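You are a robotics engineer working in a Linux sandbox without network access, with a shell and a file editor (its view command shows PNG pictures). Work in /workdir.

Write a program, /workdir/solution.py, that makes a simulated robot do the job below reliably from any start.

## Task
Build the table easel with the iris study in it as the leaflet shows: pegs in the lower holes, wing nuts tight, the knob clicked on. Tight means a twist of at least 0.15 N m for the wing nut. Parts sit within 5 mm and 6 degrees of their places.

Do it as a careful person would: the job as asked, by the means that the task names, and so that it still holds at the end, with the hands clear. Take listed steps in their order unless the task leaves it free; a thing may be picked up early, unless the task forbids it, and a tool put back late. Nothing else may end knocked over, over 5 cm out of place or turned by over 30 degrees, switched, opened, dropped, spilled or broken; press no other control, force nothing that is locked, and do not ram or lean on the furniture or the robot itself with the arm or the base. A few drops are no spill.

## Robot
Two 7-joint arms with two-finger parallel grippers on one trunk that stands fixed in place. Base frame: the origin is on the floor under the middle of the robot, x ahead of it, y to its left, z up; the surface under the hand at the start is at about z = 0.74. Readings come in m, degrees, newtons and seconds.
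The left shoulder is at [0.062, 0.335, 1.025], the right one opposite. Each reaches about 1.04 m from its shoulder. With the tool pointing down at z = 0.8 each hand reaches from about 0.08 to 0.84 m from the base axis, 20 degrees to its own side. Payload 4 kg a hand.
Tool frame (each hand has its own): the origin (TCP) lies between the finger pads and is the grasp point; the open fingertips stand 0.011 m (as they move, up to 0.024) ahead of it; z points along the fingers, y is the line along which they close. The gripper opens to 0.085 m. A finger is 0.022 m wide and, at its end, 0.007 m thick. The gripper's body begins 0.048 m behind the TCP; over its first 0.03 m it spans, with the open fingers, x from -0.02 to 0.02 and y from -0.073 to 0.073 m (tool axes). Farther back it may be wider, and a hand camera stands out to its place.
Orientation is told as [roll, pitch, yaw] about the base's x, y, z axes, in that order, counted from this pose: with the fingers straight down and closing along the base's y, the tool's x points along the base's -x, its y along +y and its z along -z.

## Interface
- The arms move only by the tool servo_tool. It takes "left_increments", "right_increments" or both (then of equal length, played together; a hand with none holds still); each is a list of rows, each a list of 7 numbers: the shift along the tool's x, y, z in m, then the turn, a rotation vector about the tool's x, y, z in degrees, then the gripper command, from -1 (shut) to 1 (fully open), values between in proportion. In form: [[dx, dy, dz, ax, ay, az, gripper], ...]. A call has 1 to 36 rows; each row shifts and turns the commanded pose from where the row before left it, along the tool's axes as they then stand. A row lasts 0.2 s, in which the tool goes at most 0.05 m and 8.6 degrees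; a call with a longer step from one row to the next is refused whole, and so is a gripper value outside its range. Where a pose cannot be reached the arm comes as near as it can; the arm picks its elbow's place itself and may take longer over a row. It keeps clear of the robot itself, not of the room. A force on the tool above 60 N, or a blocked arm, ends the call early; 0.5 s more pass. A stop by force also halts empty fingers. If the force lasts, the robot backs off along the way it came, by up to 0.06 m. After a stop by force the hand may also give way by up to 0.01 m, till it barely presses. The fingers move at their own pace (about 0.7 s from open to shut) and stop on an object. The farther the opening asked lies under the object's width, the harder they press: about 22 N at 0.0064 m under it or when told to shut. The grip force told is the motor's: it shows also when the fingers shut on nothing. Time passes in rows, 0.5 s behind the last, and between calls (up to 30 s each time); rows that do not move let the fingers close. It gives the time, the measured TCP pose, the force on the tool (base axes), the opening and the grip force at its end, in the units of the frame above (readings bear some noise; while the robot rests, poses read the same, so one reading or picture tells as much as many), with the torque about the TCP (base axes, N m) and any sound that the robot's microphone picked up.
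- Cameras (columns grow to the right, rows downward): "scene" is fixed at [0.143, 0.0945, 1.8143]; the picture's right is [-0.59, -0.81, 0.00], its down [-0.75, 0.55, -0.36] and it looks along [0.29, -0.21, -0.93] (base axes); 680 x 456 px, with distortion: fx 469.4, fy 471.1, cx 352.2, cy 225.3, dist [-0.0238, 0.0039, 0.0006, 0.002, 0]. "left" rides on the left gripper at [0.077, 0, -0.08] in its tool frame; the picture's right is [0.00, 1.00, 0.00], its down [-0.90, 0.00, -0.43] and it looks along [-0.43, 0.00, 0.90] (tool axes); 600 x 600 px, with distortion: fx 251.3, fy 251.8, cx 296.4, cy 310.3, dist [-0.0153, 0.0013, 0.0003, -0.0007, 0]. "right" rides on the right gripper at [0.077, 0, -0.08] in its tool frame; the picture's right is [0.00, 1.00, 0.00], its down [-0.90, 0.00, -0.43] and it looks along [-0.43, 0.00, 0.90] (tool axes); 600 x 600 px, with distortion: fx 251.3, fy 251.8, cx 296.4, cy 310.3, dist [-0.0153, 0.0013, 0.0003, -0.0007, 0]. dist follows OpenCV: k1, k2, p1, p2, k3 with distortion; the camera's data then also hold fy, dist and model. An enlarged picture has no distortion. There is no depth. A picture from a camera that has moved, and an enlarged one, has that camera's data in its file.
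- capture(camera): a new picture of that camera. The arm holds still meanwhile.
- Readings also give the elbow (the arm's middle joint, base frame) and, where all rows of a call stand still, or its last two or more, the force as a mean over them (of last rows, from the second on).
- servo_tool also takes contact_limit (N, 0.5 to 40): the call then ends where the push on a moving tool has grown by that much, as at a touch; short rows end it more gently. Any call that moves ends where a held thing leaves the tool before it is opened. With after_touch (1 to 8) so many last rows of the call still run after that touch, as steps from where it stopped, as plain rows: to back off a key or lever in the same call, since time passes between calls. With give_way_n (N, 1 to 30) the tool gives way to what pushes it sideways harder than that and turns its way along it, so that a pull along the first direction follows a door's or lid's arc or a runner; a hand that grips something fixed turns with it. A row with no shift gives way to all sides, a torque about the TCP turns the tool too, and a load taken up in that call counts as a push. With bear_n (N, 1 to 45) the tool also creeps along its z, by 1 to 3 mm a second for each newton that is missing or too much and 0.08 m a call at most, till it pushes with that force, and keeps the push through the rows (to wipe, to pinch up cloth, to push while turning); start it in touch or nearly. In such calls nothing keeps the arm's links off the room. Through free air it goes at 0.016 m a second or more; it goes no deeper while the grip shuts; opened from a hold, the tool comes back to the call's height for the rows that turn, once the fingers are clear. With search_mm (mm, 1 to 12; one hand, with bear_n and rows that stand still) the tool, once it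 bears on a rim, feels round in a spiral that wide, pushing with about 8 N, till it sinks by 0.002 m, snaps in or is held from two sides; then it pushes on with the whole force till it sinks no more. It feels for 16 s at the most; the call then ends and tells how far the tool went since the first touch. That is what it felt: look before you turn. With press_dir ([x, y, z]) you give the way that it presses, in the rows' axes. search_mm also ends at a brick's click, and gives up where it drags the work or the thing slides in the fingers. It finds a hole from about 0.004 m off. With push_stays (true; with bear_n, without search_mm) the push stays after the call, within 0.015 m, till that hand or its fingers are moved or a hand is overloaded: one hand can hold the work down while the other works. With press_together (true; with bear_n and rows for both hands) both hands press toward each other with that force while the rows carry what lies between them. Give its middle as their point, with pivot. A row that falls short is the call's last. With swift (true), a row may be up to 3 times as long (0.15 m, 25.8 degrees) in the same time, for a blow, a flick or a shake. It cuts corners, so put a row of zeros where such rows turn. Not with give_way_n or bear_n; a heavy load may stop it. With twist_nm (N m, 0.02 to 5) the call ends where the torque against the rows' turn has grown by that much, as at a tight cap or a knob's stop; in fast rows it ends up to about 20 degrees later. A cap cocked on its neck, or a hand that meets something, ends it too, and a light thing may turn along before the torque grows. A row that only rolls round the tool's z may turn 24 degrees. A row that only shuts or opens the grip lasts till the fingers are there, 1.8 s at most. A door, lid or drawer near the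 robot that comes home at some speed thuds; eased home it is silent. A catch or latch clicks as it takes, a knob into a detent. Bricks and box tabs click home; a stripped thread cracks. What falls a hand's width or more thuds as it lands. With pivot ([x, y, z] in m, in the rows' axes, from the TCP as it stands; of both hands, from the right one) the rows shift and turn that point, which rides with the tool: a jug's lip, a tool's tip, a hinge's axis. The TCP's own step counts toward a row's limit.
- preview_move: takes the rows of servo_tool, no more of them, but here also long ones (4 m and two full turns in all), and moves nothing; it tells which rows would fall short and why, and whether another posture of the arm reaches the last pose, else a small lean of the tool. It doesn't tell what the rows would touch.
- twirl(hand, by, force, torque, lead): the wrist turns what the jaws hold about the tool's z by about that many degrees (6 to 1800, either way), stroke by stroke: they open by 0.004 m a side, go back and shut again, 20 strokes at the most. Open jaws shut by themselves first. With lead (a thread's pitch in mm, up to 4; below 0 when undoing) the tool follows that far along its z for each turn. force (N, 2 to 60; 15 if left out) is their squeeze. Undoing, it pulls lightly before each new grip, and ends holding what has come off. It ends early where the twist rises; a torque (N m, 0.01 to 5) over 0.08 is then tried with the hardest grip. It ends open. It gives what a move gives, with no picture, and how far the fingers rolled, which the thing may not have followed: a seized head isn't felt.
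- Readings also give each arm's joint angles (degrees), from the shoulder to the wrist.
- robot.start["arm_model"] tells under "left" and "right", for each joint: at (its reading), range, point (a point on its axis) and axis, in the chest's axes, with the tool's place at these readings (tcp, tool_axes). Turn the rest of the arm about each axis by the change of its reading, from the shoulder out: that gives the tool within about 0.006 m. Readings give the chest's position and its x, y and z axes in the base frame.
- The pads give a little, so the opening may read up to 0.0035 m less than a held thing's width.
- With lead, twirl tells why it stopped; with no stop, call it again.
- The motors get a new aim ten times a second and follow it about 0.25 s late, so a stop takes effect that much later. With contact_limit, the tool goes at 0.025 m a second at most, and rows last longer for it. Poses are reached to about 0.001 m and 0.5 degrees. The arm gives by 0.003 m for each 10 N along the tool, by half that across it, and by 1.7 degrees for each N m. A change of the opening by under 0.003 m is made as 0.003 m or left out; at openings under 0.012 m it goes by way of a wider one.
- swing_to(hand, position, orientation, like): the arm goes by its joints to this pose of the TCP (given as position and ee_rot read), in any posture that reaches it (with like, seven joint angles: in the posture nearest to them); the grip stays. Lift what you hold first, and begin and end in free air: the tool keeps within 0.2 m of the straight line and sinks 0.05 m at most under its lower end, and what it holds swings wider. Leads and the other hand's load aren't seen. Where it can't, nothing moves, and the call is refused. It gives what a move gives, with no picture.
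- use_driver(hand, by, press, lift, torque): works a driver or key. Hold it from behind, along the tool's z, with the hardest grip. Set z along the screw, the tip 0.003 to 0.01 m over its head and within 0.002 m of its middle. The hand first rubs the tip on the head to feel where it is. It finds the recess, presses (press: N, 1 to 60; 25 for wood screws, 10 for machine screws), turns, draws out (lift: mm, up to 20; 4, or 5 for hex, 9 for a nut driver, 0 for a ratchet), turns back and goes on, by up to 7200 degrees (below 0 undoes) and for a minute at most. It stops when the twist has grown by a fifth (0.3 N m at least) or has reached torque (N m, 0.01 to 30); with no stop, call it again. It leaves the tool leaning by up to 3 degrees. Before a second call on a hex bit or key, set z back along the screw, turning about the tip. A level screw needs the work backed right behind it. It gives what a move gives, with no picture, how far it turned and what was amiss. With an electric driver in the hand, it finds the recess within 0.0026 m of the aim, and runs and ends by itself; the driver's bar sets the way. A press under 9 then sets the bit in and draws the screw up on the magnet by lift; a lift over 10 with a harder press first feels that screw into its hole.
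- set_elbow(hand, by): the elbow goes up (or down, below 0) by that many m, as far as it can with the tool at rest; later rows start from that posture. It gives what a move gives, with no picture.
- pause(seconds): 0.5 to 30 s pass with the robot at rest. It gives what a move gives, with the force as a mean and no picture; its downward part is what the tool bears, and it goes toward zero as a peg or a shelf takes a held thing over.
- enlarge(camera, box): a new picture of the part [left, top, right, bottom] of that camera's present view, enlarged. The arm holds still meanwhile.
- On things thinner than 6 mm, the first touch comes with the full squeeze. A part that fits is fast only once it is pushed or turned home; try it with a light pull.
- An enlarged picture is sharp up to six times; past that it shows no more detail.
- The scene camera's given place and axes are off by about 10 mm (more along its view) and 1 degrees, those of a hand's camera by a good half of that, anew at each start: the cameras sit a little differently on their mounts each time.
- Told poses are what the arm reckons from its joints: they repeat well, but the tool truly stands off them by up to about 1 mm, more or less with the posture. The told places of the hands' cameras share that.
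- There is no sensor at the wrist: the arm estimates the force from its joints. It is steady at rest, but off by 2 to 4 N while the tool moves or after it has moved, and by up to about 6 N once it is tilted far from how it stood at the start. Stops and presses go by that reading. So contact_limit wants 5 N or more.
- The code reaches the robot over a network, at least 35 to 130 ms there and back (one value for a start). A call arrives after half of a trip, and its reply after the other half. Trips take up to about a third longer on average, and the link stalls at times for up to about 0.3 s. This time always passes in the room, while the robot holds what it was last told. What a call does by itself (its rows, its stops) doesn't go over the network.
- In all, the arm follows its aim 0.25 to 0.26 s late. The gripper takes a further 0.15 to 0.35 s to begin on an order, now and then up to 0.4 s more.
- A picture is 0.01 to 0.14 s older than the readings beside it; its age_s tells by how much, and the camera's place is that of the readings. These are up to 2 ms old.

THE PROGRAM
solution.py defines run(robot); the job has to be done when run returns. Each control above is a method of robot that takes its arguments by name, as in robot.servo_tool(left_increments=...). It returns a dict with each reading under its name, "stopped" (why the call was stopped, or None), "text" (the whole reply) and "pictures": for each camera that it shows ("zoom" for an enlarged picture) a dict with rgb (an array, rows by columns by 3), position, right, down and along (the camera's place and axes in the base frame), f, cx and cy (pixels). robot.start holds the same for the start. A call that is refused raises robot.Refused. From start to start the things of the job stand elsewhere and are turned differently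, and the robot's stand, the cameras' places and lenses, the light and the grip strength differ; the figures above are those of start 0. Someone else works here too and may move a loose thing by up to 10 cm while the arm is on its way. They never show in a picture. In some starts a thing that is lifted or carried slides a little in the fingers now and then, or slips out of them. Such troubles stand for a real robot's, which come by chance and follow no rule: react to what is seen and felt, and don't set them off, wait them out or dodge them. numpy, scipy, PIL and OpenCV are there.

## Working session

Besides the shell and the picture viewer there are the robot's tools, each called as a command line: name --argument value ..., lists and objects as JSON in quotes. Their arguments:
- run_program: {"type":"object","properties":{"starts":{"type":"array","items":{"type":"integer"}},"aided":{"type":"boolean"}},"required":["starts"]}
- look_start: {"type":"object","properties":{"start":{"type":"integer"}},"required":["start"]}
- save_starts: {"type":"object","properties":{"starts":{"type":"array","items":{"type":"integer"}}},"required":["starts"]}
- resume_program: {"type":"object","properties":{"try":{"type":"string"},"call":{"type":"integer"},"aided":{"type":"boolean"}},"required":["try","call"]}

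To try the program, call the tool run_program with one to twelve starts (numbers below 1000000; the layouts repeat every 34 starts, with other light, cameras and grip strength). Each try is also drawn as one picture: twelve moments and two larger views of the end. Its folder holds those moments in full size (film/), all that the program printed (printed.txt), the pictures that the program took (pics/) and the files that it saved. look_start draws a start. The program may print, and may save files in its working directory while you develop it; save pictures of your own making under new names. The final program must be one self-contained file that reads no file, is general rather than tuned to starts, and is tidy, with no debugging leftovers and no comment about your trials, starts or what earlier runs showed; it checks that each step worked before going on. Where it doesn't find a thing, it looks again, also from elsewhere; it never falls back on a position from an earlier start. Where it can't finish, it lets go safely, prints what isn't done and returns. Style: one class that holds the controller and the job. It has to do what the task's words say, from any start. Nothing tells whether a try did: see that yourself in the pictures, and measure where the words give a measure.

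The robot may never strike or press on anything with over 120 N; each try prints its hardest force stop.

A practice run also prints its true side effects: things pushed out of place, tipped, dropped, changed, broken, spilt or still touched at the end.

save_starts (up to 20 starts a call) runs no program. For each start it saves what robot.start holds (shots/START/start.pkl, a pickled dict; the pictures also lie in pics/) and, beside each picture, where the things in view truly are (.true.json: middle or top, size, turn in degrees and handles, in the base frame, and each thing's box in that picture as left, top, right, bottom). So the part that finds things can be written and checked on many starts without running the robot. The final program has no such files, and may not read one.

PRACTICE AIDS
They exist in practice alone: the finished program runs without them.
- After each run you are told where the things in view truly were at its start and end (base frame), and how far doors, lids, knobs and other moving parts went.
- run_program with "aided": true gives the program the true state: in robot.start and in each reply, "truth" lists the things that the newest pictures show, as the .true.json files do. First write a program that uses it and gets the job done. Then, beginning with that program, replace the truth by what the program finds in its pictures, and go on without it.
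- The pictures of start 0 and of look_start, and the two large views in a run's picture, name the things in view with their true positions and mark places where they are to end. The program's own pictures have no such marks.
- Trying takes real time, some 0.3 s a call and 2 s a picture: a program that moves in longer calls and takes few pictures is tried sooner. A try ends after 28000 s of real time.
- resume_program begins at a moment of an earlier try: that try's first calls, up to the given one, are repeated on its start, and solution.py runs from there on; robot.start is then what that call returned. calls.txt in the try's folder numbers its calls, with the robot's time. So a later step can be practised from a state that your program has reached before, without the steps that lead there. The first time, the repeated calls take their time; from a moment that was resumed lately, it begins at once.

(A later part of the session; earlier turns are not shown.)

```bash
cd /workdir && cat src/q_calib.py src/r_survey.py
```

```text
    def viewpoint(self, hands, point, distance, unlike=(), slants=(0, 20, 40)):
        """A hand, and a free pose and posture for it, that shows a point well from that far; None if there is none.

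        The tool is turned by 80 degrees at least from the poses in unlike.
        """
        best = Record(cost=np.inf)
        for hand in hands:
            sight = hand.camera[:3, :3] @ unit((0, -0.3, 1))
            tools, costs = [], []
            for slant, yaw in itertools.product(slants, range(0, 360, 30)):
                for side in range(0, 360, 45) if slant else (0,):
                    tool = turn((np.cos(np.radians(side)), np.sin(np.radians(side)), 0), slant) @ turn('z', yaw)
                    tool = tool @ frame(FINGERS_DOWN)
                    tool[:3, 3] = point - tool[:3, :3] @ (hand.camera[:3, 3] + sight * distance)
                    if all(apart(tool, pose)[1] >= 80 for pose in unlike):
                        tools.append(tool)
                        costs.append(slant / 25)
            if not tools:
                continue
            tools = np.array(tools)
            joints = postures(hand.arm, tools)
            cost = strain(hand.arm, joints) + np.abs(np.nan_to_num(joints) - self.joints(hand)).max(2) / 120
            boxes = placed(hand_boxes(WIDE_OPEN), tools)
            free = (clearance(boxes, self.obstacles(hand.load)) > 0.03) & (lowest(boxes) > self.height + 0.03)
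            cost += np.where(free, costs, np.inf)[:, None]
            i, k = np.unravel_index(cost.argmin(), cost.shape)
            if cost[i, k] < best.cost:
                best = Record(cost=cost[i, k], hand=hand, pose=tools[i], joints=joints[i, k])
        return best if np.isfinite(best.cost) else None

    def look_around(self, hands, point, distance, slants=((0, 20, 40),)):
        """Views of a point from above, one for each set of slants, each from another side."""
        views, poses = [], []
        for choice in slants:
            spot = self.viewpoint(hands, point, distance, poses, choice)
            if spot is None:
                continue
            poses.append(spot.pose)
            try:
                self.bring(spot.hand, spot.pose, spot.joints)
            except Trouble as trouble:
                print(f'A look is left out: {trouble}.')
                continue
            if spot.hand.opening < 0.06:
                self.set_jaws(spot.hand, WIDE_OPEN)
            camera = spot.pose @ spot.hand.camera
            views.append(self.picture(spot.hand, apply(camera, [(-0.7, -1.0, 1), (0.7, 0.4, 1)]), 0))
        return views

    def displacement(self, view, parts):
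        """How far from their places, all alike, the parts appear in a view."""
        offsets = plane_grid(np.zeros(3), 0.075, 0.0025).reshape(-1, 3)
        stuffs = {tone: foreground(view, tone, (), self.height) for tone in {part.sort.tone for part in parts}}
        scores = -np.linalg.norm(offsets, axis=1)
        for part in parts:
            outline = outline_of(part.sort, part.pose)
            seen = apply(inverse(view.pose), outline.points + offsets[:, None, None])
            scores += np.nan_to_num(contrasts(look_up(view, stuffs[part.sort.tone], seen))) @ outline.weights
        return offsets[scores > scores.max() - 0.03 * len(parts)].mean(0)

    def calibrate(self, views, rough):
        """Fits together how the cameras sit on their mounts and where the loose parts lie."""
        parts = [part for part in self.loose() if not part.sort.small]
        cameras = [hand for hand in (None, *self.hands) if any(view.hand is hand for view in views)]
        spreads = [s for hand in cameras for s in np.array([6, 6, 12, 10, 10, 10]) * (MM if hand else 2 * MM)]
        spreads += [s for view in views for s in ([0.0003] * 3 + [0.0006] * 3 if view.hand else [1e-6] * 6)]
        spreads += [0.02, 0.02, 0.03] + [0.003, 0.003, 0.05] * len(parts)
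        middles = [self.centre(part) for part in parts]
        mounts, poses = {}, {}

        def arrange(numbers):
            sixes, threes = np.split(numbers, [6 * (len(cameras) + len(views))])
            sixes, threes = sixes.reshape(-1, 6), threes.reshape(-1, 3)
            common = about(np.mean(middles, 0), nudge((*threes[0, :2], 0, 0, 0, threes[0, 2])))
            for part, middle, (x, y, yaw) in zip(parts, middles, threes[1:]):
                poses[id(part)] = common @ about(middle, nudge((x, y, 0, 0, 0, yaw))) @ part.pose
            for hand, six in zip(cameras, sixes):
                mounts[id(hand)] = (hand.mount if hand else self.scene_mount) @ nudge(six)
            eyes = [view.told @ nudge(six) @ mounts[id(view.hand)] for view, six in zip(views, sixes[len(cameras):])]
            return [(part, views[i], eyes[i], part.sort.form, poses[id(part)]) for i, part in pairs]

        def others(part, _):
            return [(each.sort.form.solids, poses[id(each)], -0.0004) for each in parts
                    if each is not part and np.linalg.norm(each.pose[:3, 3] - part.pose[:3, 3]) < 0.25]

        pairs = [(i, part) for i, view in enumerate(views) for part in parts
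                 if len(edge_samples(view, part.sort.form, part.pose).uv) > 12]
        start = np.zeros(len(spreads))
        for i, view in enumerate(views if rough else (), len(cameras)):
            start[6 * i:6 * i + 3] = -self.displacement(view, parts) @ view.told[:3, :3]
        result = fit(arrange, spreads, [10, 8, 6, 4, 3, 2][0 if rough else 3:], others, start)
        arrange(result.numbers)
        for part in parts:
            part.pose = poses[id(part)]
        for hand in filter(None, cameras):
            hand.mount = mounts[id(hand)]
        self.scene_mount = mounts.get(id(None), self.scene_mount)
        for view in views:
            view.pose, view.maps = view.told @ mounts[id(view.hand)], {}
        return result

    # ------------------------------------------------------------ surveying the room

    def resting_place(self, hand):
        """A pose and posture beside the trunk in which the arm hides little of the table from the scene camera."""
        side, choices = np.sign(hand.arm.shoulder[1]), []
        watched = apply(inverse(self.scene.pose), plane_grid(self.middle, 0.45, 0.03))
        for angle in (15, 40, 65, 90):
            place = hand.arm.shoulder + apply(turn('z', side * angle), (0.33, 0, 0.09))
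            poses = np.array([pose_from_reading(place, (0, 0, side * (angle + yaw))) for yaw in (-30, 10, 50, 90)])
            joints = postures(hand.arm, poses)
            cost = strain(hand.arm, joints) + np.abs(np.nan_to_num(joints) - self.joints(hand)).max(2) / 300
            for i, k in zip(*np.unravel_index(np.argsort(cost, None)[:4], cost.shape)):
                if np.isfinite(cost[i, k]):
                    mask = silhouette(self.scene, as_blockers(self.arm_boxes(hand, joints[i, k]), 0.0))
                    hides = np.nanmean(look_up(self.scene, mask, watched))
                    choices.append(Record(pose=poses[i], joints=joints[i, k],
                                          cost=cost[i, k] + 12 * hides + abs(angle - 30) / 150))
        return min(choices, key=lambda choice: choice.cost)

    def park(self, hand):
        if apart(self.tool(hand), hand.rest.pose)[0] > 0.02:
            self.travel(hand, hand.rest.pose, hand.rest.joints)

    def bring(self, hand, pose, joints):
        """Takes a hand to a pose over the table, with the other one out of the way."""
        self.park(self.other(hand))
        self.travel(hand, pose, joints)

    def read_room(self, view):
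        """Finds the table's edges and the leaflet in a view; tells whether they showed well."""
        corner, lengths = table_corner(view, self.middle, np.arange(-60, 91))
        spots = plane_grid(self.middle, 0.7, 0.01).reshape(-1, 3)
        local = apply(inverse(corner), spots)
        yaws = heading(corner[:3, 0]) - 90 + np.arange(-36, 37, 2.0)
        board, score = best_places(view, tone_map(view, 'paper') / 0.25, board_outline(),
                                   spots[(local[:, 0] > 0.25) & (local[:, 1] < -0.1)], yaws, 1)[0]
        depth = apply(inverse(corner), board[:3, 3])[0] + 0.19
        self.table = Record(pose=corner, depth=depth)
        self.fixtures['leaflet'] = np.concatenate([placed(block(440, (-8, 30), (-10, 310))[None], board @ BOARD_LEAN)[0],
                                                   placed(block(440, (60, 260), (0, 100))[None], board)[0]])
        self.fixtures['wall'] = placed(block((0, 500), 3000, (-700, 1500))[None], corner @ shift(depth))[0]
        return lengths[0] > 0.25 and lengths[1] > 0.1 and score > 0.5

    def stuff(self, view, tone, without=None):
        """The map of a view that shows where there is such stuff, with the things that are known blanked out."""
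        if tone not in view.maps:
            view.maps[tone] = foreground(view, tone, as_blockers(self.fixtures['leaflet'], -0.005), self.height)
        covered = silhouette(view, as_blockers(self.fixtures.get('rack', ()), -0.002))
        for part in self.parts:
            if part is not without and part.pose is not None:
                if view.maps.get(id(part), [None])[0] is not part.pose:
                    view.maps[id(part)] = part.pose, silhouette(view, [(part.sort.form.solids, part.pose, -0.001)])
                covered |= view.maps[id(part)][1]
        return np.where(covered, np.nan, view.maps[tone])

    def guesses(self, view, name, any_way):
        """Yields the poses in which the outline of a kind of part shows on the table in a view."""
        sort = KINDS[name]
        stuff, points = self.stuff(view, sort.tone), plane_grid(self.middle, 0.75, 0.003)
        for rest in sort.rests if any_way else sort.rests[:1]:
            rest = moved(rest, RACK_FLOOR * UP) if name == 'study' and rest[2, 2] > 0.9 else rest
            outline = outline_of(sort, rest)
            tops = apply(inverse(view.pose), points + outline.points[:, :2, 2].max() * UP)
            spots = points[ndimage.binary_dilation(look_up(view, stuff, tops) > 0.4, iterations=4)]
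            spots = spots[self.within(spots) > 0]
            pace = np.clip(np.degrees(0.007 / np.ptp(outline.points[..., :2], axis=(0, 1)).max()), 2, 15)
            yaws = np.arange(0, 360 if sort.small else 180, pace)
            for place, score in best_places(view, stuff, outline, spots, yaws, 6) if len(spots) else ():
                if score > 0.35:
                    yield place @ rest
                    yield flipped(sort, place @ rest)

    def rated(self, name, pose, views, sag=0.0, without=None):
        """A part fitted to the views from this pose on, with a mark up to 1 for how well it shows in the best two."""
        sort = KINDS[name]
        guess = Record(name=name, sort=sort, pose=pose)
        spread = (3, 3, sag, 0, 0, min(0.4 / np.ptp(sort.form.bounds, axis=1).max(), 12))
        result = self.adjust(views, [([guess], shift(*self.centre(guess)), spread)], 0.005, without=without)
        guess.pose, marks = result.poses[id(guess)], []
        outline = outline_of(sort, guess.pose)
        for view, (count, share) in zip(views, result.support):
            contrast, sight = stands_out(view, self.stuff(view, sort.tone, without), outline)
            if count > 8 and sight > 0.45:
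                marks.append(0.6 * share + 0.4 * contrast - 0.3 * max(0.8 - sight, 0))
        guess.mark, guess.sighted, guess.share = float(np.mean(sorted(marks)[-2:] or [0])), bool(marks), result.share
        sight = self.centre(guess) - views[0].pose[:3, 3]
        guess.pose = moved(guess.pose, sight * (pose[2, 3] - guess.pose[2, 3]) / sight[2])
        return guess

    def is_reversed(self, part, views):
        """Whether the views show a lying part the other way round than it is thought to be."""
        if part.name == 'study':
            return sum(painted(view, part.pose) for view in views) < -0.1
        other, matched = flipped(part.sort, part.pose), []
        if part.sort.small or min(apart(part.pose @ alike, other)[1] for alike in part.sort.alike) < 20:
            return False
        for pose in (part.pose, other):
            guess = Record(sort=part.sort, pose=pose)
            result = self.adjust(views, [([guess], pose, (0.01, 0, 0, 0, 0, 0))], 0.0, without=part)
            matched.append(result.count * (result.share - 0.3))
        return matched[1] > matched[0] + 2

    def detect(self, view, views, least, any_way=False, sag=0.0):
        """Looks in a view for the parts that are missing, the large ones first, and takes those that the views bear out."""
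        for small in (False, True):
            names = {part.name for part in self.missing() if part.sort.small == small}
            found = [self.rated(name, pose, [view], sag) for name in sorted(names) for pose in self.guesses(view, name, any_way)]
            found = [self.rated(guess.name, guess.pose, views, sag) for guess in found if guess.mark > least - 0.12]
            for guess in sorted(found, key=lambda guess: -guess.mark):
                part = next((part for part in self.missing() if part.name == guess.name), None)
                taken = np.concatenate([hull_at(each.sort, each.pose) for each in self.parts
                                        if each.pose is not None] + [self.fixtures['leaflet']])
                if part and guess.mark > least and clearance(placed(guess.sort.form.hull, guess.pose), taken)[0] > -0.003:
                    part.pose, part.last = guess.pose, None
                    if self.is_reversed(part, views):
                        part.pose = flipped(part.sort, part.pose)
                    if part.name == 'study' and 'rack' not in self.fixtures:
                        self.fixtures['rack'] = placed(RACK[None], part.pose)[0]

    def find_room(self):
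        """Looks till the table's edges and the leaflet show well, and returns the view that shows them."""
        for hand in (None, None, *self.hands):
            spot = hand and self.viewpoint([hand], self.middle, 0.5, (), (20, 40))
            if spot:
                self.bring(hand, spot.pose, spot.joints)
            view = self.picture(hand)
            if self.read_room(view):
                return view
        raise Trouble('the table and the leaflet cannot be made out')

    def survey(self):
        """Finds the table, the leaflet and the parts, and how the cameras sit on their mounts."""
        self.fixtures['unseen'] = placed(block((250, 1500), 3000, (0, 940))[None], np.eye(4))[0]
        for hand in self.hands:
            hand.rest = self.resting_place(hand)
        for hand in self.hands:
            self.park(hand)
        overview = self.find_room()
        self.fixtures['unseen'] = placed(block((250, 1500), 3000, (0, 880))[None], np.eye(4))[0]
        tiles = [self.picture(None, apply(self.table.pose @ shift(0.22, y), corners(block(480, 420, (0, 50)))))
                 for y in (-0.17, -0.42, -0.67)]
        views = []
        for hand in self.hands:
            out = (self.middle - hand.arm.shoulder) * (1, 1, 0)
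            point = self.middle - unit(out) * max(np.linalg.norm(out) - 0.58, 0)
            views += self.look_around([hand], point, 0.33, ((0, 20), (0, 20), (40,)))
        for view in views:
            if sum(not part.sort.small for part in self.loose()) < 4:
                self.detect(view, [view], 0.7, sag=8)
        if sum(not part.sort.small for part in self.loose()) < 3:
            raise Trouble('too few parts are in sight')
        self.calibrate(views + tiles, True)
        for part in self.loose():
            self.lose(part)
        self.fixtures.pop('rack', None)
        overview.pose = overview.told @ (overview.hand.mount if overview.hand else self.scene_mount)
        self.read_room(overview)
        for least, view in itertools.product((0.75, 0.65), tiles + views):
            self.detect(view, views + tiles, least)
        self.calibrate(views + tiles, False)
        self.search()
        del self.fixtures['unseen']

    def outlooks(self, near):
        """Yields views from one place after another, first of the table round a point and then of all the rest."""
        for hand in self.hands:
            if apart(self.tool(hand), hand.rest.pose)[0] > 0.02:
                yield self.picture(hand)
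        for hand in self.hands:
            self.park(hand)
        yield self.picture(None, near + corners(block(400, 400, (0, 50))))
        yield from self.look_around(self.hands, near, 0.3, ((0, 20), (20, 40)))
        points = apply(self.table.pose, [(x, y, 0) for x in (0.12, 0.36) for y in np.arange(-0.12, -1.0, -0.22)])
        points = sorted(points, key=lambda point: np.linalg.norm(point - near))
        for hand in self.hands:
            self.park(hand)
        for point in points:
            yield self.picture(None, point + corners(block(340, 340, (0, 50))))
        for point in points:
            yield from self.look_around(self.hands, point, 0.3)

    def search(self):
        """Looks for the missing parts, in whatever way they may lie."""
        if not self.missing():
            return
        near = next((part.last for part in self.missing() if part.last is not None), self.middle)
        views = []
        for view in self.outlooks(np.array([*near[:2], self.height])):
            views = [view, *views[:3]]
            self.detect(view, views, 0.72 if len(views) < 4 else 0.66, any_way=True)
            if not self.missing():
                return
        for part in self.missing():
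            part.last = None

    def verify(self, view, parts, least):
        """Takes the loose parts that a view should show and doesn't for lost, and measures those seen from close by."""
        for part in parts:
            guess = self.rated(part.name, part.pose, [view], without=part)
            if guess.sighted and guess.mark < least:
                self.lose(part)
            elif view.hand and (guess.mark > 0.65 or not guess.sighted and guess.share > 0.7):
                part.pose = guess.pose

    def look_over(self, hand, part):
        """Measures a lying part and its neighbours from close by, and makes sure that it is still there."""
        view = self.picture(hand, apply(part.pose, corners(part.sort.form.bounds + (-0.025, 0.025))))
        near = [each for each in self.loose() if each is not part
                and clearance(hull_at(each.sort, each.pose)[None], hull_at(part.sort, part.pose))[0] < 0.04]
        guess = self.rated(part.name, part.pose, [view], without=part)
        if (guess.mark if guess.sighted else guess.share) < 0.5:
            self.lose(part)
            raise Trouble(f'the {part.name} is not where it was')
        part.pose = guess.pose
        if self.is_reversed(part, [view]):
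            part.pose = flipped(part.sort, part.pose)
            raise Trouble(f'the {part.name} lies the other way round')
        self.verify(view, near, 0.35)

    def glance(self):
        """Makes sure with the scene camera that nobody has moved a loose part."""
        parts = self.loose()
        points = np.concatenate([apply(part.pose, corners(part.sort.form.bounds)) for part in parts])
        self.verify(self.picture(None, points), parts, 0.3)
        if len(self.loose()) < len(parts):
            raise Trouble('a part is not where it was')
```

```bash
cd /workdir && cat src/s_handle.py src/t_job.py
```

```text
    # ------------------------------------------------------------ taking parts and laying them down

    def pick(self, move):
        """Takes a part from the table and lifts it."""
        hand, part, opening = move.hand, move.part, min(move.width + FINGER_ROOM, WIDE_OPEN)
        self.park(self.other(hand))
        hand.opening = min(hand.opening, opening)
        planned = part.pose @ move.tool
        self.travel(hand, moved(planned, LIFT * UP), move.pick)
        self.look_over(hand, part)
        self.glance()
        part.shunned.append((hand, move.tool))
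        tool = part.pose @ move.tool
        way = [moved(tool, height * UP) for height in (0.05, 0.03, 0.015, 0.0)]
        gap = clearance(placed(hand_boxes(move.width, FINGER_ROOM), way), self.obstacles(part)).min()
        if gap < -0.0007 or track(hand.arm, self.joints(hand), way) is None:
            raise Trouble(f'the {part.name} has to be taken in another way')
        hand.opening, hand.escape = opening, [way[1], hand.aim]
        self.run_through(hand, [hand.aim, *straight(hand.aim, way[0], 0.02), *straight(way[0], way[1], 0.007)])
        if self.push(hand, tool) > 0.003:
            raise Trouble(f'the fingers met something on their way to the {part.name}')
        self.set_jaws(hand, 0.0)
        if not -0.0035 < self.reading(hand, 'opening') - move.width < 0.002:
            self.set_jaws(hand, opening)
            self.lose(part)
            raise Trouble(f'the {part.name} did not come between the fingers')
        slip = inverse(self.tool(hand)) @ part.pose @ move.tool
        hand.hold = nudge((slip[0, 3], 0, slip[2, 3], 0, rotation_vector(slip[:3, :3])[1], 0)) @ inverse(move.tool)
        hand.load, hand.width = part, move.width
        hand.origin = Record(pose=part.pose, tool=tool, joints=move.pick)
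        lifted = [moved(hand.aim, height * UP) for height in (0.004, 0.01, 0.025, 0.045, LIFT)]
        self.run_through(hand, lifted)
        hand.escape = []

    def check_hold(self, hand, around=np.zeros((0, 3))):
        """Measures anew how a part sits in the fingers, where it may have slid; returns the view if it can be made out."""
        part = hand.load
        view = self.picture(hand, np.vstack([apply(self.tool(hand) @ hand.hold, corners(part.sort.form.bounds)), around]), 20)
        part.pose = view.tool @ hand.hold
        pace = min(np.ptp(part.sort.form.bounds, axis=1).max() / 8, 0.008)
        starts = [start for side in (-1, 1) for start in (shift(x=side * pace), shift(z=side * pace), turn('y', side * 7))]
        pads = view.tool @ shift(0, 0, fingertip(hand.width) - 0.008)
        result = self.refit([view], [part], pads, (3, 0.4, 3, 0.4, 4, 0.4), starts, 0.6 * pace)
        if result.count > 8 and result.share < 0.45:
            return None
        hand.hold = inverse(view.tool) @ part.pose
        return view

    def let_go(self, hand, way_out):
        part, hand.load = hand.load, None
        part.pose, hand.escape = self.tool(hand) @ hand.hold, [moved(hand.aim, way_out)]
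        self.set_jaws(hand, hand.width + FINGER_ROOM)
        self.run_through(hand, [moved(hand.aim, way_out * share) for share in (0.06, 0.15, 0.3, 0.5, 0.75, 1)])
        hand.escape = []

    def lay(self, hand, goal, grasp, joints):
        """Sets the held part down on the table."""
        part = hand.load
        self.travel(hand, moved(goal @ grasp, LIFT * UP), joints)
        tool = goal @ inverse(hand.hold) if self.check_hold(hand) else goal @ grasp
        if apart(tool, goal @ grasp)[1] > 15 or track(hand.arm, self.joints(hand), straight(hand.aim, tool)) is None:
            tool = goal @ grasp
        spare = min(lowest(placed(hand_boxes(hand.width), tool))[0] - FLOOR_ROOM,
                    lowest(placed(part.sort.form.hull, tool @ hand.hold))[0] + 0.001) - self.height
        tool, hand.escape = moved(tool, -min(spare, 0.001) * UP), [hand.aim]
        above = moved(tool, 0.05 * UP)
        self.run_through(hand, straight(hand.aim, above) + straight(above, moved(tool, 0.02 * UP), 0.015))
        self.push(hand, tool)
        self.let_go(hand, LIFT * UP)
        drift = self.centre(part) - apply(goal, part.sort.form.middle)
        part.pose, part.layings = moved(goal, drift * (1, 1, 0)), part.layings + 1
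        self.look_over(hand, part)

    # ------------------------------------------------------------ seating a part

    def level(self):
        """Draws the measured easel toward its true form, standing flat on the table."""
        flat = shift(*self.site[:2, 3], self.height) @ turn('z', heading(self.site[:3, 0]))
        for part, step in zip(self.built(), LEAFLET):
            local = inverse(self.site) @ part.pose
            part.pose = flat @ (local if part.name == 'nut' else between(step.seat, local, 0.5))
        self.site, self.cover = flat, None

    def target(self, step):
        """The easel's frame as the parts that take a step's part tell it."""
        frames = [self.parts[number].pose @ inverse(LEAFLET[number].seat) for number, _ in step.mates]
        if len(frames) == 1:
            return frames[0]
        points = [apply(each, point) for each, (_, point) in zip(frames, step.mates)]
        middle = np.mean([point for _, point in step.mates], 0)
        return shift(*np.mean(points, 0)) @ turn('z', heading(points[1] - points[0])) @ shift(*-middle)

    def before_seat(self, move, offset):
        """The tool's pose with the held part at an offset from its seat."""
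        return self.target(move.step) @ shift(*offset) @ move.step.seat @ move.turn @ inverse(move.hand.hold)

    def entries(self, step):
        """Points round the places where a step's part enters the easel."""
        return np.concatenate([apply(self.site, point + corners(block(60, 60, 60))) for _, point in step.mates])

    def easel_groups(self):
        return [(self.built(), self.site, PLAY['sole'])] + [
            ([part], part.pose @ shift(0, 0, 0.02 * (part.name in ('upright', 'mast'))), PLAY[part.name])
            for part in self.built()[1:]]

    def measure(self, move):
        """Measures the held part and the easel in one picture, adding to what the last pictures told."""
        hand, part = move.hand, move.part
        points = apply(self.tool(hand) @ hand.hold, corners(part.sort.form.bounds))
        tall = np.ptp(points[:, 2]) > 0.1
        view = self.picture(hand, np.vstack([self.entries(move.step), points[:0] if tall else points]))
        part.pose = view.tool @ hand.hold
        groups = [([part], view.tool, (1.5, 0.4, 1.5, 0.4, 2, 0.4))] + self.easel_groups()
        if self.cover is not None:
            groups = [(members, pivot, np.multiply(spread, 0.15 if k else 0.4)) for k, (members, pivot, spread) in enumerate(groups)]
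        result = self.adjust([view], groups, 0.003, cover=self.cover)
        self.accept(result)
        self.cover, hand.hold = result.cover, inverse(view.tool) @ part.pose
        return result

    def across(self, step):
        """The two directions across a part's way into its seat, and the direction out of it."""
        out = self.site[:3, :3] @ unit(step.leads[0])
        return np.array([self.site[:3, 0], np.cross(out, self.site[:3, 0])]), out

    def insight(self, move, tool):
        """For each part that takes the held one, how much a picture from this pose would tell of its place."""
        hand, step = move.hand, move.step
        view = Record(**{**vars(hand.lens), 'pose': tool @ hand.camera @ hand.mount,
                         'blockers': [(hand_boxes(hand.width)[:9], tool, 0.0),
                                      (move.part.sort.form.solids, tool @ hand.hold, -0.001)]})
        tables = []
        for number, point in step.mates:
            mate = self.parts[number]
            others = [(part.sort.form.solids, part.pose, -0.0004) for part in self.built() if part is not mate]
            samples = edge_samples(view, mate.sort.form, mate.pose, others, 3)
            points = apply(mate.pose, samples.points)
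            near = np.linalg.norm(points - apply(self.site, point), axis=1) < 0.045
            rows = np.array([((project(view, points + MM * side) - samples.uv) * samples.normal).sum(1)[near]
                             for side in self.across(step)[0]])
            tables.append(rows @ rows.T)
        return np.array(tables)

    def peek(self, move):
        """Where the held part hides the places it has to enter, looks at them from beside."""
        hand, step = move.hand, move.step
        known = self.insight(move, hand.aim)

        def doubt(tables):
            return (1 / (1 + np.linalg.eigvalsh(tables))).sum()

        if np.linalg.eigvalsh(known).min() > 6:
            return
        outer = self.before_seat(move, step.leads[-1])
        self.run_through(hand, straight(hand.aim, outer, 0.015))
        fixed = np.concatenate([self.obstacles(move.part), self.arm_boxes(self.other(hand))])
        choices = []
        for x, y in itertools.product((-0.14, -0.07, 0, 0.07, 0.14), (-0.06, 0, 0.06)):
            pose = moved(outer, self.site[:3, :3] @ (x, y, 0))
            way = straight(outer, pose, 0.01)
            path = track(hand.arm, self.joints(hand), way[3::4] + way[-1:])
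            boxes = np.concatenate([placed(hand_boxes(hand.width), way), placed(move.part.sort.form.hull, way @ hand.hold)], 1)
            if path is not None and path[:, 3].min() > 15 and clearance(boxes, fixed).min() > 0.01:
                choices.append((pose, self.insight(move, pose)))
        for _ in range(2):
            pose, tables = min(choices, key=lambda choice: doubt(known + choice[1]), default=(outer, 0))
            if np.linalg.eigvalsh(known).min() > 6 or doubt(known + tables) > 0.7 * doubt(known):
                break
            self.run_through(hand, straight(hand.aim, outer, 0.03) + straight(outer, pose, 0.03))
            hand.escape, known = [outer], known + tables
            self.measure(move)
        self.run_through(hand, straight(hand.aim, self.before_seat(move, step.leads[-1]), 0.03))

    def approach(self, move):
        """Brings the held part before its seat, and measures both."""
        hand, step = move.hand, move.step
        lead = self.site[:3, :3] @ step.leads[-1]
        self.travel(hand, moved(move.goal @ move.tool, lead), move.place)
        self.level()
        view = self.check_hold(hand, self.entries(step))
        if view is None:
            raise Trouble(f'the {move.part.name} sits askew in the fingers')
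        result = self.refit([view], self.built(), self.site, (3, 3, 1, 0, 0, 1.5), [], 0.006)
        if result.count > 20 and result.share < 0.5:
            raise Trouble('the easel is not where it was')
        self.level()
        way = [self.before_seat(move, offset) for offset in (*step.leads[::-1], (0, 0, 0))]
        if (clearance(placed(hand_boxes(hand.width), way), self.obstacles(move.part)).min() < -0.002
                or track(hand.arm, self.joints(hand), way) is None):
            raise Trouble(f'the {move.part.name} cannot be seated as it sits in the fingers')
        hand.escape = [way[0]]
        self.run_through(hand, straight(hand.aim, way[0], 0.01) + straight(way[0], way[1], 0.01))
        self.measure(move)
        self.peek(move)
        self.run_through(hand, straight(hand.aim, self.before_seat(move, step.leads[0]), 0.01))

    def insert(self, move):
        """Pushes the held part gently into its seat; where it catches, tries the likeliest place beside."""
        hand, step = move.hand, move.step
        sides, out = self.across(step)
        offsets = plane_grid(np.zeros(3), 0.00251, 0.0001)[..., :2]
        belief = (1 + (offsets ** 2).sum(2) / 0.00087 ** 2) ** -2.5
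        self.measure(move)
        for attempt in range(10):
            chance = ndimage.gaussian_filter(ndimage.uniform_filter(belief, 11), 2.5)
            seat = self.before_seat(move, (0, 0, 0))
            aim, gap = moved(seat, offsets.reshape(-1, 2)[chance.argmax()] @ sides), (self.tool(hand) - seat)[:3, 3] @ out
            hand.escape = [self.before_seat(move, offset) for offset in step.leads]
            for _ in range(1 if attempt else 2):
                self.run_through(hand, [moved(aim, out * (gap + more * MM)) for more in (5, 5, 2, -1)])
            self.run_through(hand, [moved(aim, out * (gap + 0.003))] * 2)
            self.push(hand, moved(aim, -out * (0.001 if step.name == 'peg' else 0.002)))
            off = (self.tool(hand) - seat)[:3, 3]
            if off @ out > 0.0025:
                belief *= 1 - 0.85 / (1 + np.exp((np.abs(offsets - sides @ off).max(2) - 0.0005) / 0.0001))
                self.run_through(hand, [moved(hand.aim, 0.005 * out)])
            self.measure(move)
            if max(off @ out, (self.tool(hand) - self.before_seat(move, (0, 0, 0)))[:3, 3] @ out - 0.001) < 0.0025:
                return
        raise Trouble(f'the {move.part.name} does not go into its seat')

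    def enter(self, part):
        """Counts a part as built in."""
        number = self.number(part)
        self.parts[number], self.parts[self.done] = self.parts[self.done], part
        seat = self.site @ LEAFLET[self.done].seat
        if part.name != 'nut':
            part.pose = min(part.pose @ part.sort.alike, key=lambda pose: apart(pose, seat)[1])
        self.done += 1

    def seat(self, move):
        hand, part = move.hand, move.part
        self.approach(move)
        self.insert(move)
        self.let_go(hand, move.exit)
        self.enter(part)
        if not self.is_seated([self.picture(hand, apply(part.pose, corners(part.sort.form.bounds + (-0.03, 0.03))))]):
            raise Trouble(f'the {part.name} is not seen in its seat')

    def is_seated(self, views):
        """Measures the easel in the views; tells whether nothing speaks against its last part being in its seat."""
        part, step = self.built()[-1], LEAFLET[self.done - 1]
        result = self.adjust(views, self.easel_groups(), 0.003)
        count, share = result.seen[id(part)]
        if count >= 12 and share < 0.4:
            return False
        self.accept(result)
        return np.linalg.norm((part.pose - self.site @ step.seat)[:2, 3]) < 0.005

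    # ------------------------------------------------------------ making fast

    def see_from_above(self, hand, part, heading_doubt):
        """Measures the easel and a part on its top; returns the part's height in the easel."""
        view = self.picture(hand, apply(part.pose, corners(block(70, 70, (-20, 30)))))
        groups = [([part], part.pose, (0.7, 0.7, 1.5, 0, 0, heading_doubt)), (self.built(), self.site, (1.5, 1.5, 0.5, 0, 0, 0.5))]
        result = self.adjust([view], groups, 0.003)
        if result.seen[id(part)][1] < 0.35:
            raise Trouble(f'the {part.name} is not seen in its seat')
        self.accept(result)
        return (inverse(self.site) @ part.pose)[2, 3]

    def tighten(self, nut):
        """Turns a wing nut down with the pads as paddles, half a turn a stroke, till the twist is well over what is asked."""
        def spot():
            return np.array([*nut.pose[:2, 3], self.site[2, 3] + PADDLE_HEIGHT])

        def centred():
            """The pose straight over the nut, with the tool's heading as it is."""
            return shift(*spot()) @ turn('z', heading(-hand.aim[:3, 0])) @ frame(FINGERS_DOWN) @ shift(0, 0, -fingertip(0.01))

        wings = heading(nut.pose[:3, 0])
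        stand = self.from_above(spot(), (wings, wings + 180), self.obstacles(nut), CLEAR_OF_WINGS, (-140, 45))
        if stand is None:
            raise Trouble('the nut is out of reach from above')
        hand = stand.hand
        self.bring(hand, moved(stand.pose, 0.025 * UP), stand.joints)
        self.set_jaws(hand, CLEAR_OF_WINGS)
        self.see_from_above(hand, nut, 8)
        hand.escape = [hand.aim]
        self.run_through(hand, [moved(centred(), 0.018 * UP)])
        if self.push(hand, centred()) > 0.003:
            raise Trouble('the fingers met something beside the nut')
        self.set_jaws(hand, PADDLE_OPENING)
        strokes = wary = 0
        for _ in range(120):
            if self.joints(hand)[6] > (150 if wary else 80):
                strokes += 1
                nut.pose = (shift(*nut.pose[:2, 3], max(nut.pose[2, 3] - 0.0005, self.site[2, 3] + TIGHT_HEIGHT))
                            @ turn('z', heading(hand.aim[:3, 0]) + 32))
                back = [(0, CLEAR_OF_WINGS)] + [(-22.5, CLEAR_OF_WINGS)] * 8
                if strokes % 4 == 1:
                    self.twist(hand, back)
                    self.see_from_above(hand, nut, 10)
                    self.run_through(hand, [moved(centred(), 0.003 * UP), centred()])
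                    back = []
                self.twist(hand, back + [(0, PADDLE_OPENING)])
            if wary:
                stopped = self.twist(hand, [(5, PADDLE_OPENING), (0, PADDLE_OPENING)])
            else:
                way = 90 - self.joints(hand)[6]
                rows = int(way / 20) + 1
                stopped = self.twist(hand, [(way / rows, PADDLE_OPENING)] * rows, twist_nm=0.25)
            squeeze = self.reading(hand, 'gripper_force')
            if squeeze > TIGHT_SQUEEZE or strokes > 20:
                break
            if stopped:
                self.run_through(hand, [centred()])
            wary = 9 if stopped or squeeze > 1.4 else max(wary - 1, 0)
        nut.pose = shift(*nut.pose[:2, 3], self.site[2, 3] + TIGHT_HEIGHT) @ turn('z', heading(hand.aim[:3, 0]) + 38)
        self.set_jaws(hand, CLEAR_OF_WINGS)
        self.run_through(hand, straight(hand.aim, moved(hand.aim, 0.03 * UP), 0.01))
        hand.escape = []
        if self.see_from_above(hand, nut, 12) > TIGHT_HEIGHT + 0.002 or squeeze <= TIGHT_SQUEEZE:
            raise Trouble('the nut is not tight yet')
        nut.fast = True

    def click_on(self, knob):
        """Presses the knob down with the shut fingertips till it clicks."""
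        def spot():
            return apply(knob.pose, (0, 0, knob.sort.form.bounds[2, 1]))

        stand = self.from_above(spot(), range(0, 360, 15), self.obstacles(knob), 0.0)
        if stand is None:
            raise Trouble('the knob is out of reach from above')
        hand, planned = stand.hand, spot()
        self.bring(hand, moved(stand.pose, 0.025 * UP), stand.joints)
        self.see_from_above(hand, knob, 0)
        self.set_jaws(hand, 0.0)
        pose, hand.escape = moved(stand.pose, spot() - planned), [hand.aim]
        self.run_through(hand, [moved(pose, height * UP) for height in (0.02, 0.012, 0.005)])
        self.push(hand, moved(pose, -0.002 * UP))
        for _ in range(14):
            if self.clicked or self.reading(hand, 'force')[2] > 32:
                break
            self.run_through(hand, [moved(hand.aim, -0.0015 * UP)] * 3)
        pressed = self.reading(hand, 'force')[2] > 32
        self.run_through(hand, straight(hand.aim, hand.escape[0], 0.01))
        hand.escape = []
        self.set_jaws(hand, CLEAR_OF_WINGS)
        self.see_from_above(hand, knob, 0)
        if not self.clicked and not pressed:
            raise Trouble('the knob has not clicked')
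        knob.fast = True

    # ------------------------------------------------------------ the job

    def advance(self):
        """Does the next thing that brings the easel on."""
        if self.done and not self.built()[-1].fast:
            part, self.unsure = self.built()[-1], True
            (self.tighten if part.name == 'nut' else self.click_on)(part)
            self.unsure = False
            return
        name = LEAFLET[self.done].name
        if any(part.last is not None for part in self.missing()) or all(part.name != name for part in self.loose()):
            self.search()
        if all(part.name != name for part in self.loose()):
            raise Trouble(f'the {name} is not to be found')
        if self.site is None:
            self.choose_site()
            return
        move = self.plan()
        self.pick(move)
        if move.step and self.done:
            self.clicked, self.unsure = False, True
            self.seat(move)
            self.unsure = False
        else:
            self.lay(move.hand, move.goal, move.tool, move.place)
            if move.step:
                self.enter(move.part)
                self.site = move.part.pose
        move.part.shunned = []

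    def back_off(self):
        """Draws the hands out of where they are, and lays what they hold back where it came from."""
        for hand in self.hands:
            way, hand.escape = hand.escape, []
            if way and hand.load is None and self.reading(hand, 'gripper_force') > 1:
                self.set_jaws(hand, self.reading(hand, 'opening') + FINGER_ROOM)
            for pose in way:
                self.push(hand, pose)
            if hand.load is not None:
                self.lay(hand, hand.origin.pose, inverse(hand.origin.pose) @ hand.origin.tool, hand.origin.joints)

    def review(self):
        """Looks at the easel from two sides, to tell whether its last part has left it or the next has fallen in."""
        height = max(self.centre(part)[2] for part in self.built())
        views = self.look_around(self.hands, np.array([*self.site[:2, 3], (height + self.height) / 2]), 0.3, [(20, 40)] * 2)
        starts = [shift(x, y) @ turn('z', yaw) for x, y, yaw in itertools.product((-0.01, 0.01), (-0.01, 0.01), (-4, 4))]
        self.unsure = False
        if not views:
            return
        if self.refit(views, self.built(), self.site, (5, 5, 1, 0, 0, 3), starts, 0.008).share < 0.5 and self.done == 1:
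            self.lose(self.parts[0])
            self.site, self.done = None, 0
        elif not self.is_seated(views):
            self.lose(self.built()[-1])
            self.done -= 1
        for part in self.missing():
            if self.done and part.name == LEAFLET[self.done].name:
                guess = Record(sort=part.sort, pose=self.target(LEAFLET[self.done]) @ LEAFLET[self.done].seat)
                result = self.adjust(views, [([guess], guess.pose, PLAY[part.name])], 0.003)
                if result.count > 20 and result.share > 0.7:
                    part.pose, part.last = result.poses[id(guess)], None
                    self.enter(part)
                return

    def is_finished(self):
        return self.done == len(LEAFLET) and self.parts[-1].fast

    def build(self):
        """Builds the easel; after a trouble it backs off, looks again and goes on."""
        troubles, tasks = [0] * (len(LEAFLET) + 1), [self.survey]
        while (tasks or not self.is_finished()) and max(troubles) < 10:
            task = tasks.pop(0) if tasks else self.advance
            try:
                task()
            except Trouble as trouble:
                print(f'With {self.done} parts in place: {trouble}.')
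                troubles[self.done] += 1
                tasks = [self.back_off] + [self.survey] * ('unseen' in self.fixtures) + [self.review] * self.unsure

    def finish(self):
        """Lets go of everything, clears the hands away and tells what is not done."""
        for hand in self.hands:
            try:
                self.back_off()
                self.park(hand)
            except Trouble as trouble:
                print(f'While clearing away: {trouble}.')
        undone = [part.name for number, part in enumerate(self.parts) if number >= self.done or not part.fast]
        print('Not done: ' + ', '.join(undone) + '.' if undone else 'The easel is built.')


def run(robot):
    builder = EaselBuilder(robot)
    try:
        builder.build()
    finally:
        builder.finish()
```

```bash
cd /workdir && cat dev/aid.py dev/oracle.py dev/load.py dev/mont.py; sed -n 1,60p dev/lab.py
```

```text
# ---- dev aids
import json,pickle,time,os
TRUE_NAMES={'weighted easel sole':'sole','easel foot':'foot','easel upright':'upright','ledge peg':'peg','picture ledge':'ledge','top rail':'rail','easel mast':'mast','iris study':'study','picture clamp':'clamp','brush trough':'trough','wing nut':'nut','mast knob':'knob'}
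def true_things(s):
    t={}
    for c in ('scene','left','right'):
        for k in json.load(open(f'/workdir/shots/{s}/pics/000_{c}.true.json'))['things']:
            t[(k['name'],tuple(k['centre']))]=k
    return list(t.values())
def true_pose(k):
    n=TRUE_NAMES[k['name']]; R=turn('z',k['yaw'])
    if k['tilt']>45: R=R@(turn('y',-90) if n=='mast' else turn('x',-90 if n=='upright' else 90))
    T=R.copy(); T[:3,3]=np.array(k['centre'])-R[:3,:3]@KINDS[n].form.middle
    T[2,3]+=.74+.006*(n=='study')-apply(T,corners(KINDS[n].form.bounds))[:,2].min()
    return n,T
def true_parts(s):
    return [Record(name=n,sort=KINDS[n],pose=T,step=None) for n,T in map(true_pose,true_things(s))]
class FakeRobot:
    class Refused(Exception): pass
    def __init__(s,n): s.start=pickle.load(open(f'/workdir/shots/{n}/start.pkl','rb'))
def tdesc(T):
    return f"({T[0,3]:.3f},{T[1,3]:.3f},{T[2,3]:.3f}) tilt {np.degrees(np.arccos(np.clip(-T[2,2],-1,1))):.0f} dir {heading(T[:3,2]):.0f} camup {T[2,0]:.1f}"
def draw_fit(view,items,result=None,label=''):
    im=view.image[:,:,::-1].copy()
    for form,T,oth in items:
        s=edge_samples(view,form,T,oth,gap=5)
        if not len(s.uv): continue
        off,st=edge_matches(view,s,2); ok=((np.abs(off)<1.5)&(st>0)).any(1)
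        for u,k in zip(s.uv,ok): cv2.circle(im,tuple(np.round(u*16).astype(int)),14,(0,255,0) if k else (255,0,255),-1,cv2.LINE_AA,4)
    cv2.putText(im,label,(4,im.shape[0]-6),0,.5,(0,255,255),1)
    return im
class _P(pickle.Pickler):
    def persistent_id(s,o):
        if type(o) is Record:
            for k,v in KINDS.items():
                if o is v: return ('kind',k)
                if o is v.form: return ('form',k)
            for i,v in enumerate(LEAFLET):
                if o is v: return ('step',i)
        if o is s.owner: return ('self',0)
class _U(pickle.Unpickler):
    def persistent_load(s,p): return {'kind':lambda k:KINDS[k],'form':lambda k:KINDS[k].form,'step':lambda i:LEAFLET[i],'self':lambda _:s.owner}[p[0]](p[1])
def dump_state(owner,f,extra=None):
    d={k:v for k,v in vars(owner).items() if k not in('robot','reply')}; d['reply']={k:v for k,v in owner.reply.items() if k not in('pictures','truth')}
    for v in [d.get('scene')]+[h.lens for h in d['hands']]:
        if hasattr(v,'slopes'): del v.slopes
    with open(f,'wb') as o: p=_P(o); p.owner=owner; p.dump((d,extra))
def load_state(owner,f):
    with open(f,'rb') as o: u=_U(o); u.owner=owner; d,extra=u.load()
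    vars(owner).update(d); return extra
exec(open('/workdir/dev/load.py').read())
import traceback
class Kin(FakeRobot):
    def __init__(s,n):
        super().__init__(n); s.r={k:v for k,v in s.start.items() if k!='pictures'}; s.r['text']=''; s.r['stopped']=None
        s.arm={h:make_arm(s.start['arm_model'][h],np.array(s.start['chest position'])) for h in('left','right')}
        s.T={h:pose_from_reading(s.r[h+'_position'],s.r[h+'_ee_rot']) for h in s.arm}; s.width=0; s.rolled=0; s.t=0; s.swings=0; s.short=0; s.calls=0
    def out(s,h):
        s.r[h+'_position']=s.T[h][:3,3].tolist(); s.r[h+'_ee_rot']=angles_of(s.T[h]); s.r['time']=s.t; s.calls+=1; return dict(s.r)
    def servo_tool(s,**a):
        h='left' if 'left_increments' in a else 'right'; rows=a[h+'_increments']; P=[]; assert 0<len(rows)<=36
        for r in rows:
            assert np.linalg.norm(r[:3])<=.05 and np.linalg.norm(r[3:6])<=(24 if not any(r[:5]) else 8.6) and abs(r[6])<=1,r
            s.T[h]=s.T[h]@nudge([*r[:3],*np.radians(r[3:6])]); P.append(s.T[h]); s.t+=max(.2,np.linalg.norm(r[:3])/.025*('contact_limit' in a))
        s.t+=.7
        p=track(s.arm[h],np.array(s.r[h+'_joint angles']),P)
        if p is None:
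            s.short+=1; print('      !! short',h,tdesc(P[-1]),np.round(s.r[h+'_joint angles']),[f.name for f in traceback.extract_stack()[-7:-3]])
            Q=postures(s.arm[h],P[-1][None])[0]; c=np.abs(np.nan_to_num(Q,nan=999)-s.r[h+'_joint angles']).max(1); q=Q[c.argmin()] if c.min()<500 else np.array(s.r[h+'_joint angles'])
        else: q=p[-1]
        s.r[h+'_joint angles']=q.tolist(); o=(rows[-1][6]+1)/2*.085
        s.r[h+'_opening']=max(o,s.width if h==s.wh else 0)
        if abs(o-.017)<1e-6 and rows[0][5]>0: s.rolled+=sum(r[5] for r in rows)
        s.r[h+'_gripper_force']=max(0,(s.rolled-2000)/10)
        s.r['text']='heard: snap' if o==0 and not s.width else ''
        return s.out(h)
    wh=None
    def swing_to(s,hand,position,orientation,like):
        s.T[hand]=pose_from_reading(position,orientation); s.r[hand+'_joint angles']=like; s.t+=5; s.swings+=1; return s.out(hand)
class Oracle(EaselBuilder):
    verbose=True
    def survey(s):
        T=true_parts(s.n)
        s.fixtures['unseen'] = placed(block((250, 1500), 3000, (0, 940))[None], np.eye(4))[0]
        for h in s.hands: h.rest=s.resting_place(h)
        s.scene.blockers=[(CHEST[None],np.eye(4),0.)]+[b for h in s.hands for b in as_blockers(s.arm_boxes(h),-.008)]
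        ok=s.read_room(s.scene)
        if not ok: print('room not ok')
        for h in s.hands: s.park(h)
        del s.fixtures['unseen']
        for p in s.parts:
            i=next((i for i,t in enumerate(T) if t.name==p.name),None)
            if i is None: print('NO TRUTH',p.name); raise SystemExit
            p.pose=T.pop(i).pose; p.last=None
        s.fixtures['rack']=placed(RACK[None],s.parts[13].pose)[0]
    def picture(s,hand,points=None,margin=12): s.robot.t+=.2; return Record(tool=s.tool(hand) if hand else None,hand=hand)
    def look_over(s,h,p): pass
    def glance(s): pass
    def check_hold(s,h,around=None): return Record()
    def refit(s,*a): return Record(count=100,share=1)
    def measure(s,m): s.meas+=1
    def is_seated(s,v): return True
    def see_from_above(s,h,p,d): return .202
    def review(s): s.unsure=False
    meas=0
    def pick(s,m):
        s.log.append(f"{m.part.name}{'' if m.step else '>'}:{m.hand.name[0]}{m.cost:.1f}")
        if s.verbose: print(f'   t={s.robot.t:.0f}',m.part.name,m.hand.name,'seat' if m.step else 'stage',round(m.cost,2),tdesc(m.part.pose@m.tool),'|',tdesc(m.goal@m.tool),'cpu',round(time.time()-s.t0,1))
        s.robot.width=0; s.m=m; super().pick(m)
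    def set_jaws(s,h,o):
        s.robot.wh=h.name; s.robot.width=s.m.width if o==0 and sys._getframe(1).f_code.co_name=='pick' else 0
        super().set_jaws(h,o)
    def tighten(s,n): s.robot.rolled=0; super().tighten(n); s.robot.rolled=0
    def peek(s,m):
        k=np.linalg.eigvalsh(s.insight(m,m.hand.aim)); n=s.meas; super().peek(m); s.log[-1]+='*'*(s.meas-n)
        if s.verbose: print('        insight',k.round(1).ravel(),'peeks',s.meas-n)
    def rehearse(s,b):
        r=super().rehearse(b)
        if s.verbose: print('      site',s.site[:2,3],round(heading(s.site[:3,0])),round(r[0],1),'budget',round(b,1))
        return r
if __name__=='__main__':
    for n in map(int,sys.argv[1].split(',')):
        s=Oracle(Kin(n)); s.n=n; s.t0=time.time(); s.log=[]; s.verbose=len(sys.argv)>2
        try: s.build(); s.finish()
        except SystemExit: continue
        print(f'== {n} site {s.site[:2,3].round(2)} {heading(s.site[:3,0]):.0f} t={s.robot.t:.0f} calls={s.robot.calls} swings={s.robot.swings} short={s.robot.short} cpu={time.time()-s.t0:.0f}',' '.join(s.log),flush=True)
import sys,pickle,time,glob,json
sys.path.insert(0,'/workdir/dev')
_src=''.join(open(f).read() for f in sorted(glob.glob('/workdir/src/[a-z]_*.py')))
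open('/tmp/all.py','w').write(_src)
exec(compile(_src,'/tmp/all.py','exec'))
exec(open('/workdir/dev/aid.py').read())
np.set_printoptions(precision=4,suppress=True,linewidth=160)
import sys,cv2,numpy as np,os
out=sys.argv[1]; cols=int(sys.argv[2]); S=int(sys.argv[3]); ims=[]
for f in sys.argv[4:]:
    im=cv2.imread(f); k=S/max(im.shape[:2]); im=cv2.resize(im,None,fx=k,fy=k,interpolation=cv2.INTER_AREA if k<1 else cv2.INTER_CUBIC)
    ims.append(im); cv2.putText(im,os.path.basename(f)[:-4],(4,16),0,.5,(0,255,255),1)
H=max(i.shape[0] for i in ims); W=max(i.shape[1] for i in ims)
ims=[cv2.copyMakeBorder(i,0,H-i.shape[0],0,W-i.shape[1],0) for i in ims]
while len(ims)%cols: ims.append(ims[0]*0)
cv2.imwrite(out,np.vstack([np.hstack(ims[i:i+cols]) for i in range(0,len(ims),cols)]))

class Lab(EaselBuilder):
    count=0; calls=0
    def __init__(s,robot,n=0):
        if 'arm_model' not in robot.start or len(robot.start.get('pictures',{}))<3:
            super().__init__(FakeRobot(n)); s.robot=robot; s.reply=robot.start
            print('resumed keys',[k for k in robot.start if not k.startswith(('left','right'))])
        else: super().__init__(robot)
    def call(s,control,**a):
        s.calls+=1; return super().call(control,**a)
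    def log(s,*a):
        np.set_printoptions(suppress=True,linewidth=200)
        print(f"[{s.reply['time']:.0f}]",*[np.round(x,2) if isinstance(x,(np.ndarray,float)) else x for x in a])
    def sketch(s,views,sights,others,result):
        for v in views:
            s.count+=1
            cv2.imwrite(f'fit{s.count:03d}.png',draw_fit(v,[(f,T,others(p,v)) for p,vv,_,f,T in sights if vv is v],label=f't={s.reply["time"]:.0f} n={result.count} {result.share:.2f}'))
    def adjust(s,views,groups,reach,shown=None,cover=None):
        if s.dumping: dump_state(s,f'adj{s.count+1:03d}.pkl',(views,groups,reach,shown,cover))
        return super().adjust(views,groups,reach,shown,cover)
    dumping=True; last=None
    def travel(s,h,pose,joints):
        s.last=(h,pose,joints); super().travel(h,pose,joints)
    def setup0(s):
        s.parts=true_parts(0)
        s.table=Record(pose=shift(.235,.235,.74),depth=.7)
        s.fixtures['leaflet']=placed(block((720,900),(-540,-70),(740,1040))[None],np.eye(4))[0]
        s.fixtures['wall']=placed(block((935,1200),3000,(0,2000))[None],np.eye(4))[0]
        st=[p for p in s.parts if p.name=='study'][0]
        s.fixtures['stand']=placed(block(72,52,(-6,13))[None],st.pose)[0]
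        s.site=s.parts[0].pose.copy(); s.parts[0].step=LEAFLET[0]; s.built[0]=s.parts[0]
    def save(s,m=None):
        if m: m=Record(**{**vars(m),'hand':int(m.hand is s.hands[1]),'sym':s.sym,'step':[i for i,x in enumerate(LEAFLET) if x is m.step][0]})
        pickle.dump(dict(parts=[(p.name,p.pose,None if p.step is None else [i for i,x in enumerate(LEAFLET) if x is p.step][0]) for p in s.parts],site=s.site,
            hands=[(h.aim,h.opening,None if h.load is None else [i for i,p in enumerate(s.parts) if p is h.load][0],h.hold,h.mount,getattr(h,'width',0),h.camera,h.lens) for h in s.hands],scene=s.scene,m=m,new=[(h.doubt,h.pictures) for h in s.hands],fixtures=s.fixtures,table=s.table),open(f'state{s.calls}.pkl','wb')); s.log('saved',s.calls)
    def restore(s,f):
        import glob; d=pickle.load(open(glob.glob(f'/workdir/runs/{f[0]:03d}_*/state{f[1]}.pkl')[0],'rb')); s.calls=f[1]
        s.parts=[Record(name=n,sort=KINDS[n],pose=T,step=None if i is None else LEAFLET[i]) for n,T,i in d['parts']]
        s.built={i:p for p,(_,_,i) in zip(s.parts,d['parts']) if i is not None}
        s.site,s.fixtures,s.table,s.m=d['site'],d['fixtures'],d['table'],d['m']
        if s.m: s.m.hand=s.hands[s.m.hand]; s.sym=s.m.sym; s.m.step=LEAFLET[s.m.step]
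        for h,x in zip(s.hands,d['hands']):
            h.aim,h.opening,i,h.hold,h.mount,h.width,h.camera,h.lens=x; h.load=None if i is None else s.parts[i]
            if 'new' in d: h.doubt,h.pictures=d['new'][h is s.hands[1]]
            else: h.mount=inverse(h.camera)@h.mount@h.camera
    def state(s,h,tag=''):
        r=s.reply; extra=r['text'].split('\n')
        s.log(tag,'pos',s.tool(h)[:3,3]*1e3,'F',s.reading(h,'force'),'T',s.reading(h,'wrist_torque'),'open',float(s.reading(h,'opening'))*1e3,float(s.reading(h,'gripper_force')),[l.replace("the commanded pose now lies on the row's line, as far along as the tool got",'').replace('the force on the tool changed by as much as was asked','touch')[:330] for l in extra if not l.startswith(('left_','right_','chest','time','left joints','right joints'))])
    def truth(s,*names):
        r=s.call('capture',camera='scene')
        for k in r.get('truth',[]):
            if TRUE_NAMES.get(k['name']) in names: s.log('  true',{a:b for a,b in k.items() if a not in('box','size')})
    def pick(s,part,m):
        h=m.hand; s.park(s.other(h)); h.opening=WIDE_OPEN
        if clearance(placed(hand_boxes(WIDE_OPEN),moved(part.pose@m.tool,LIFT*UP)),s.obstacles(part))[0]<.02: h.opening=min(m.width+FINGER_ROOM,WIDE_OPEN)
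        s.travel(h,moved(part.pose@m.tool,LIFT*UP),m.pick)
        v=s.picture(h,apply(part.pose,corners(part.sort.form.bounds)),25)
        r=s.adjust([v],[([part],shift(*apply(part.pose,part.sort.form.middle)),(5,5,.3,0,0,4))],.005)
        s.log('look',part.name,r.numbers*1e3,r.count,r.share); part.pose=r.poses[id(part)]
        T=part.pose@m.tool; h.opening=min(m.width+FINGER_ROOM,WIDE_OPEN)
```

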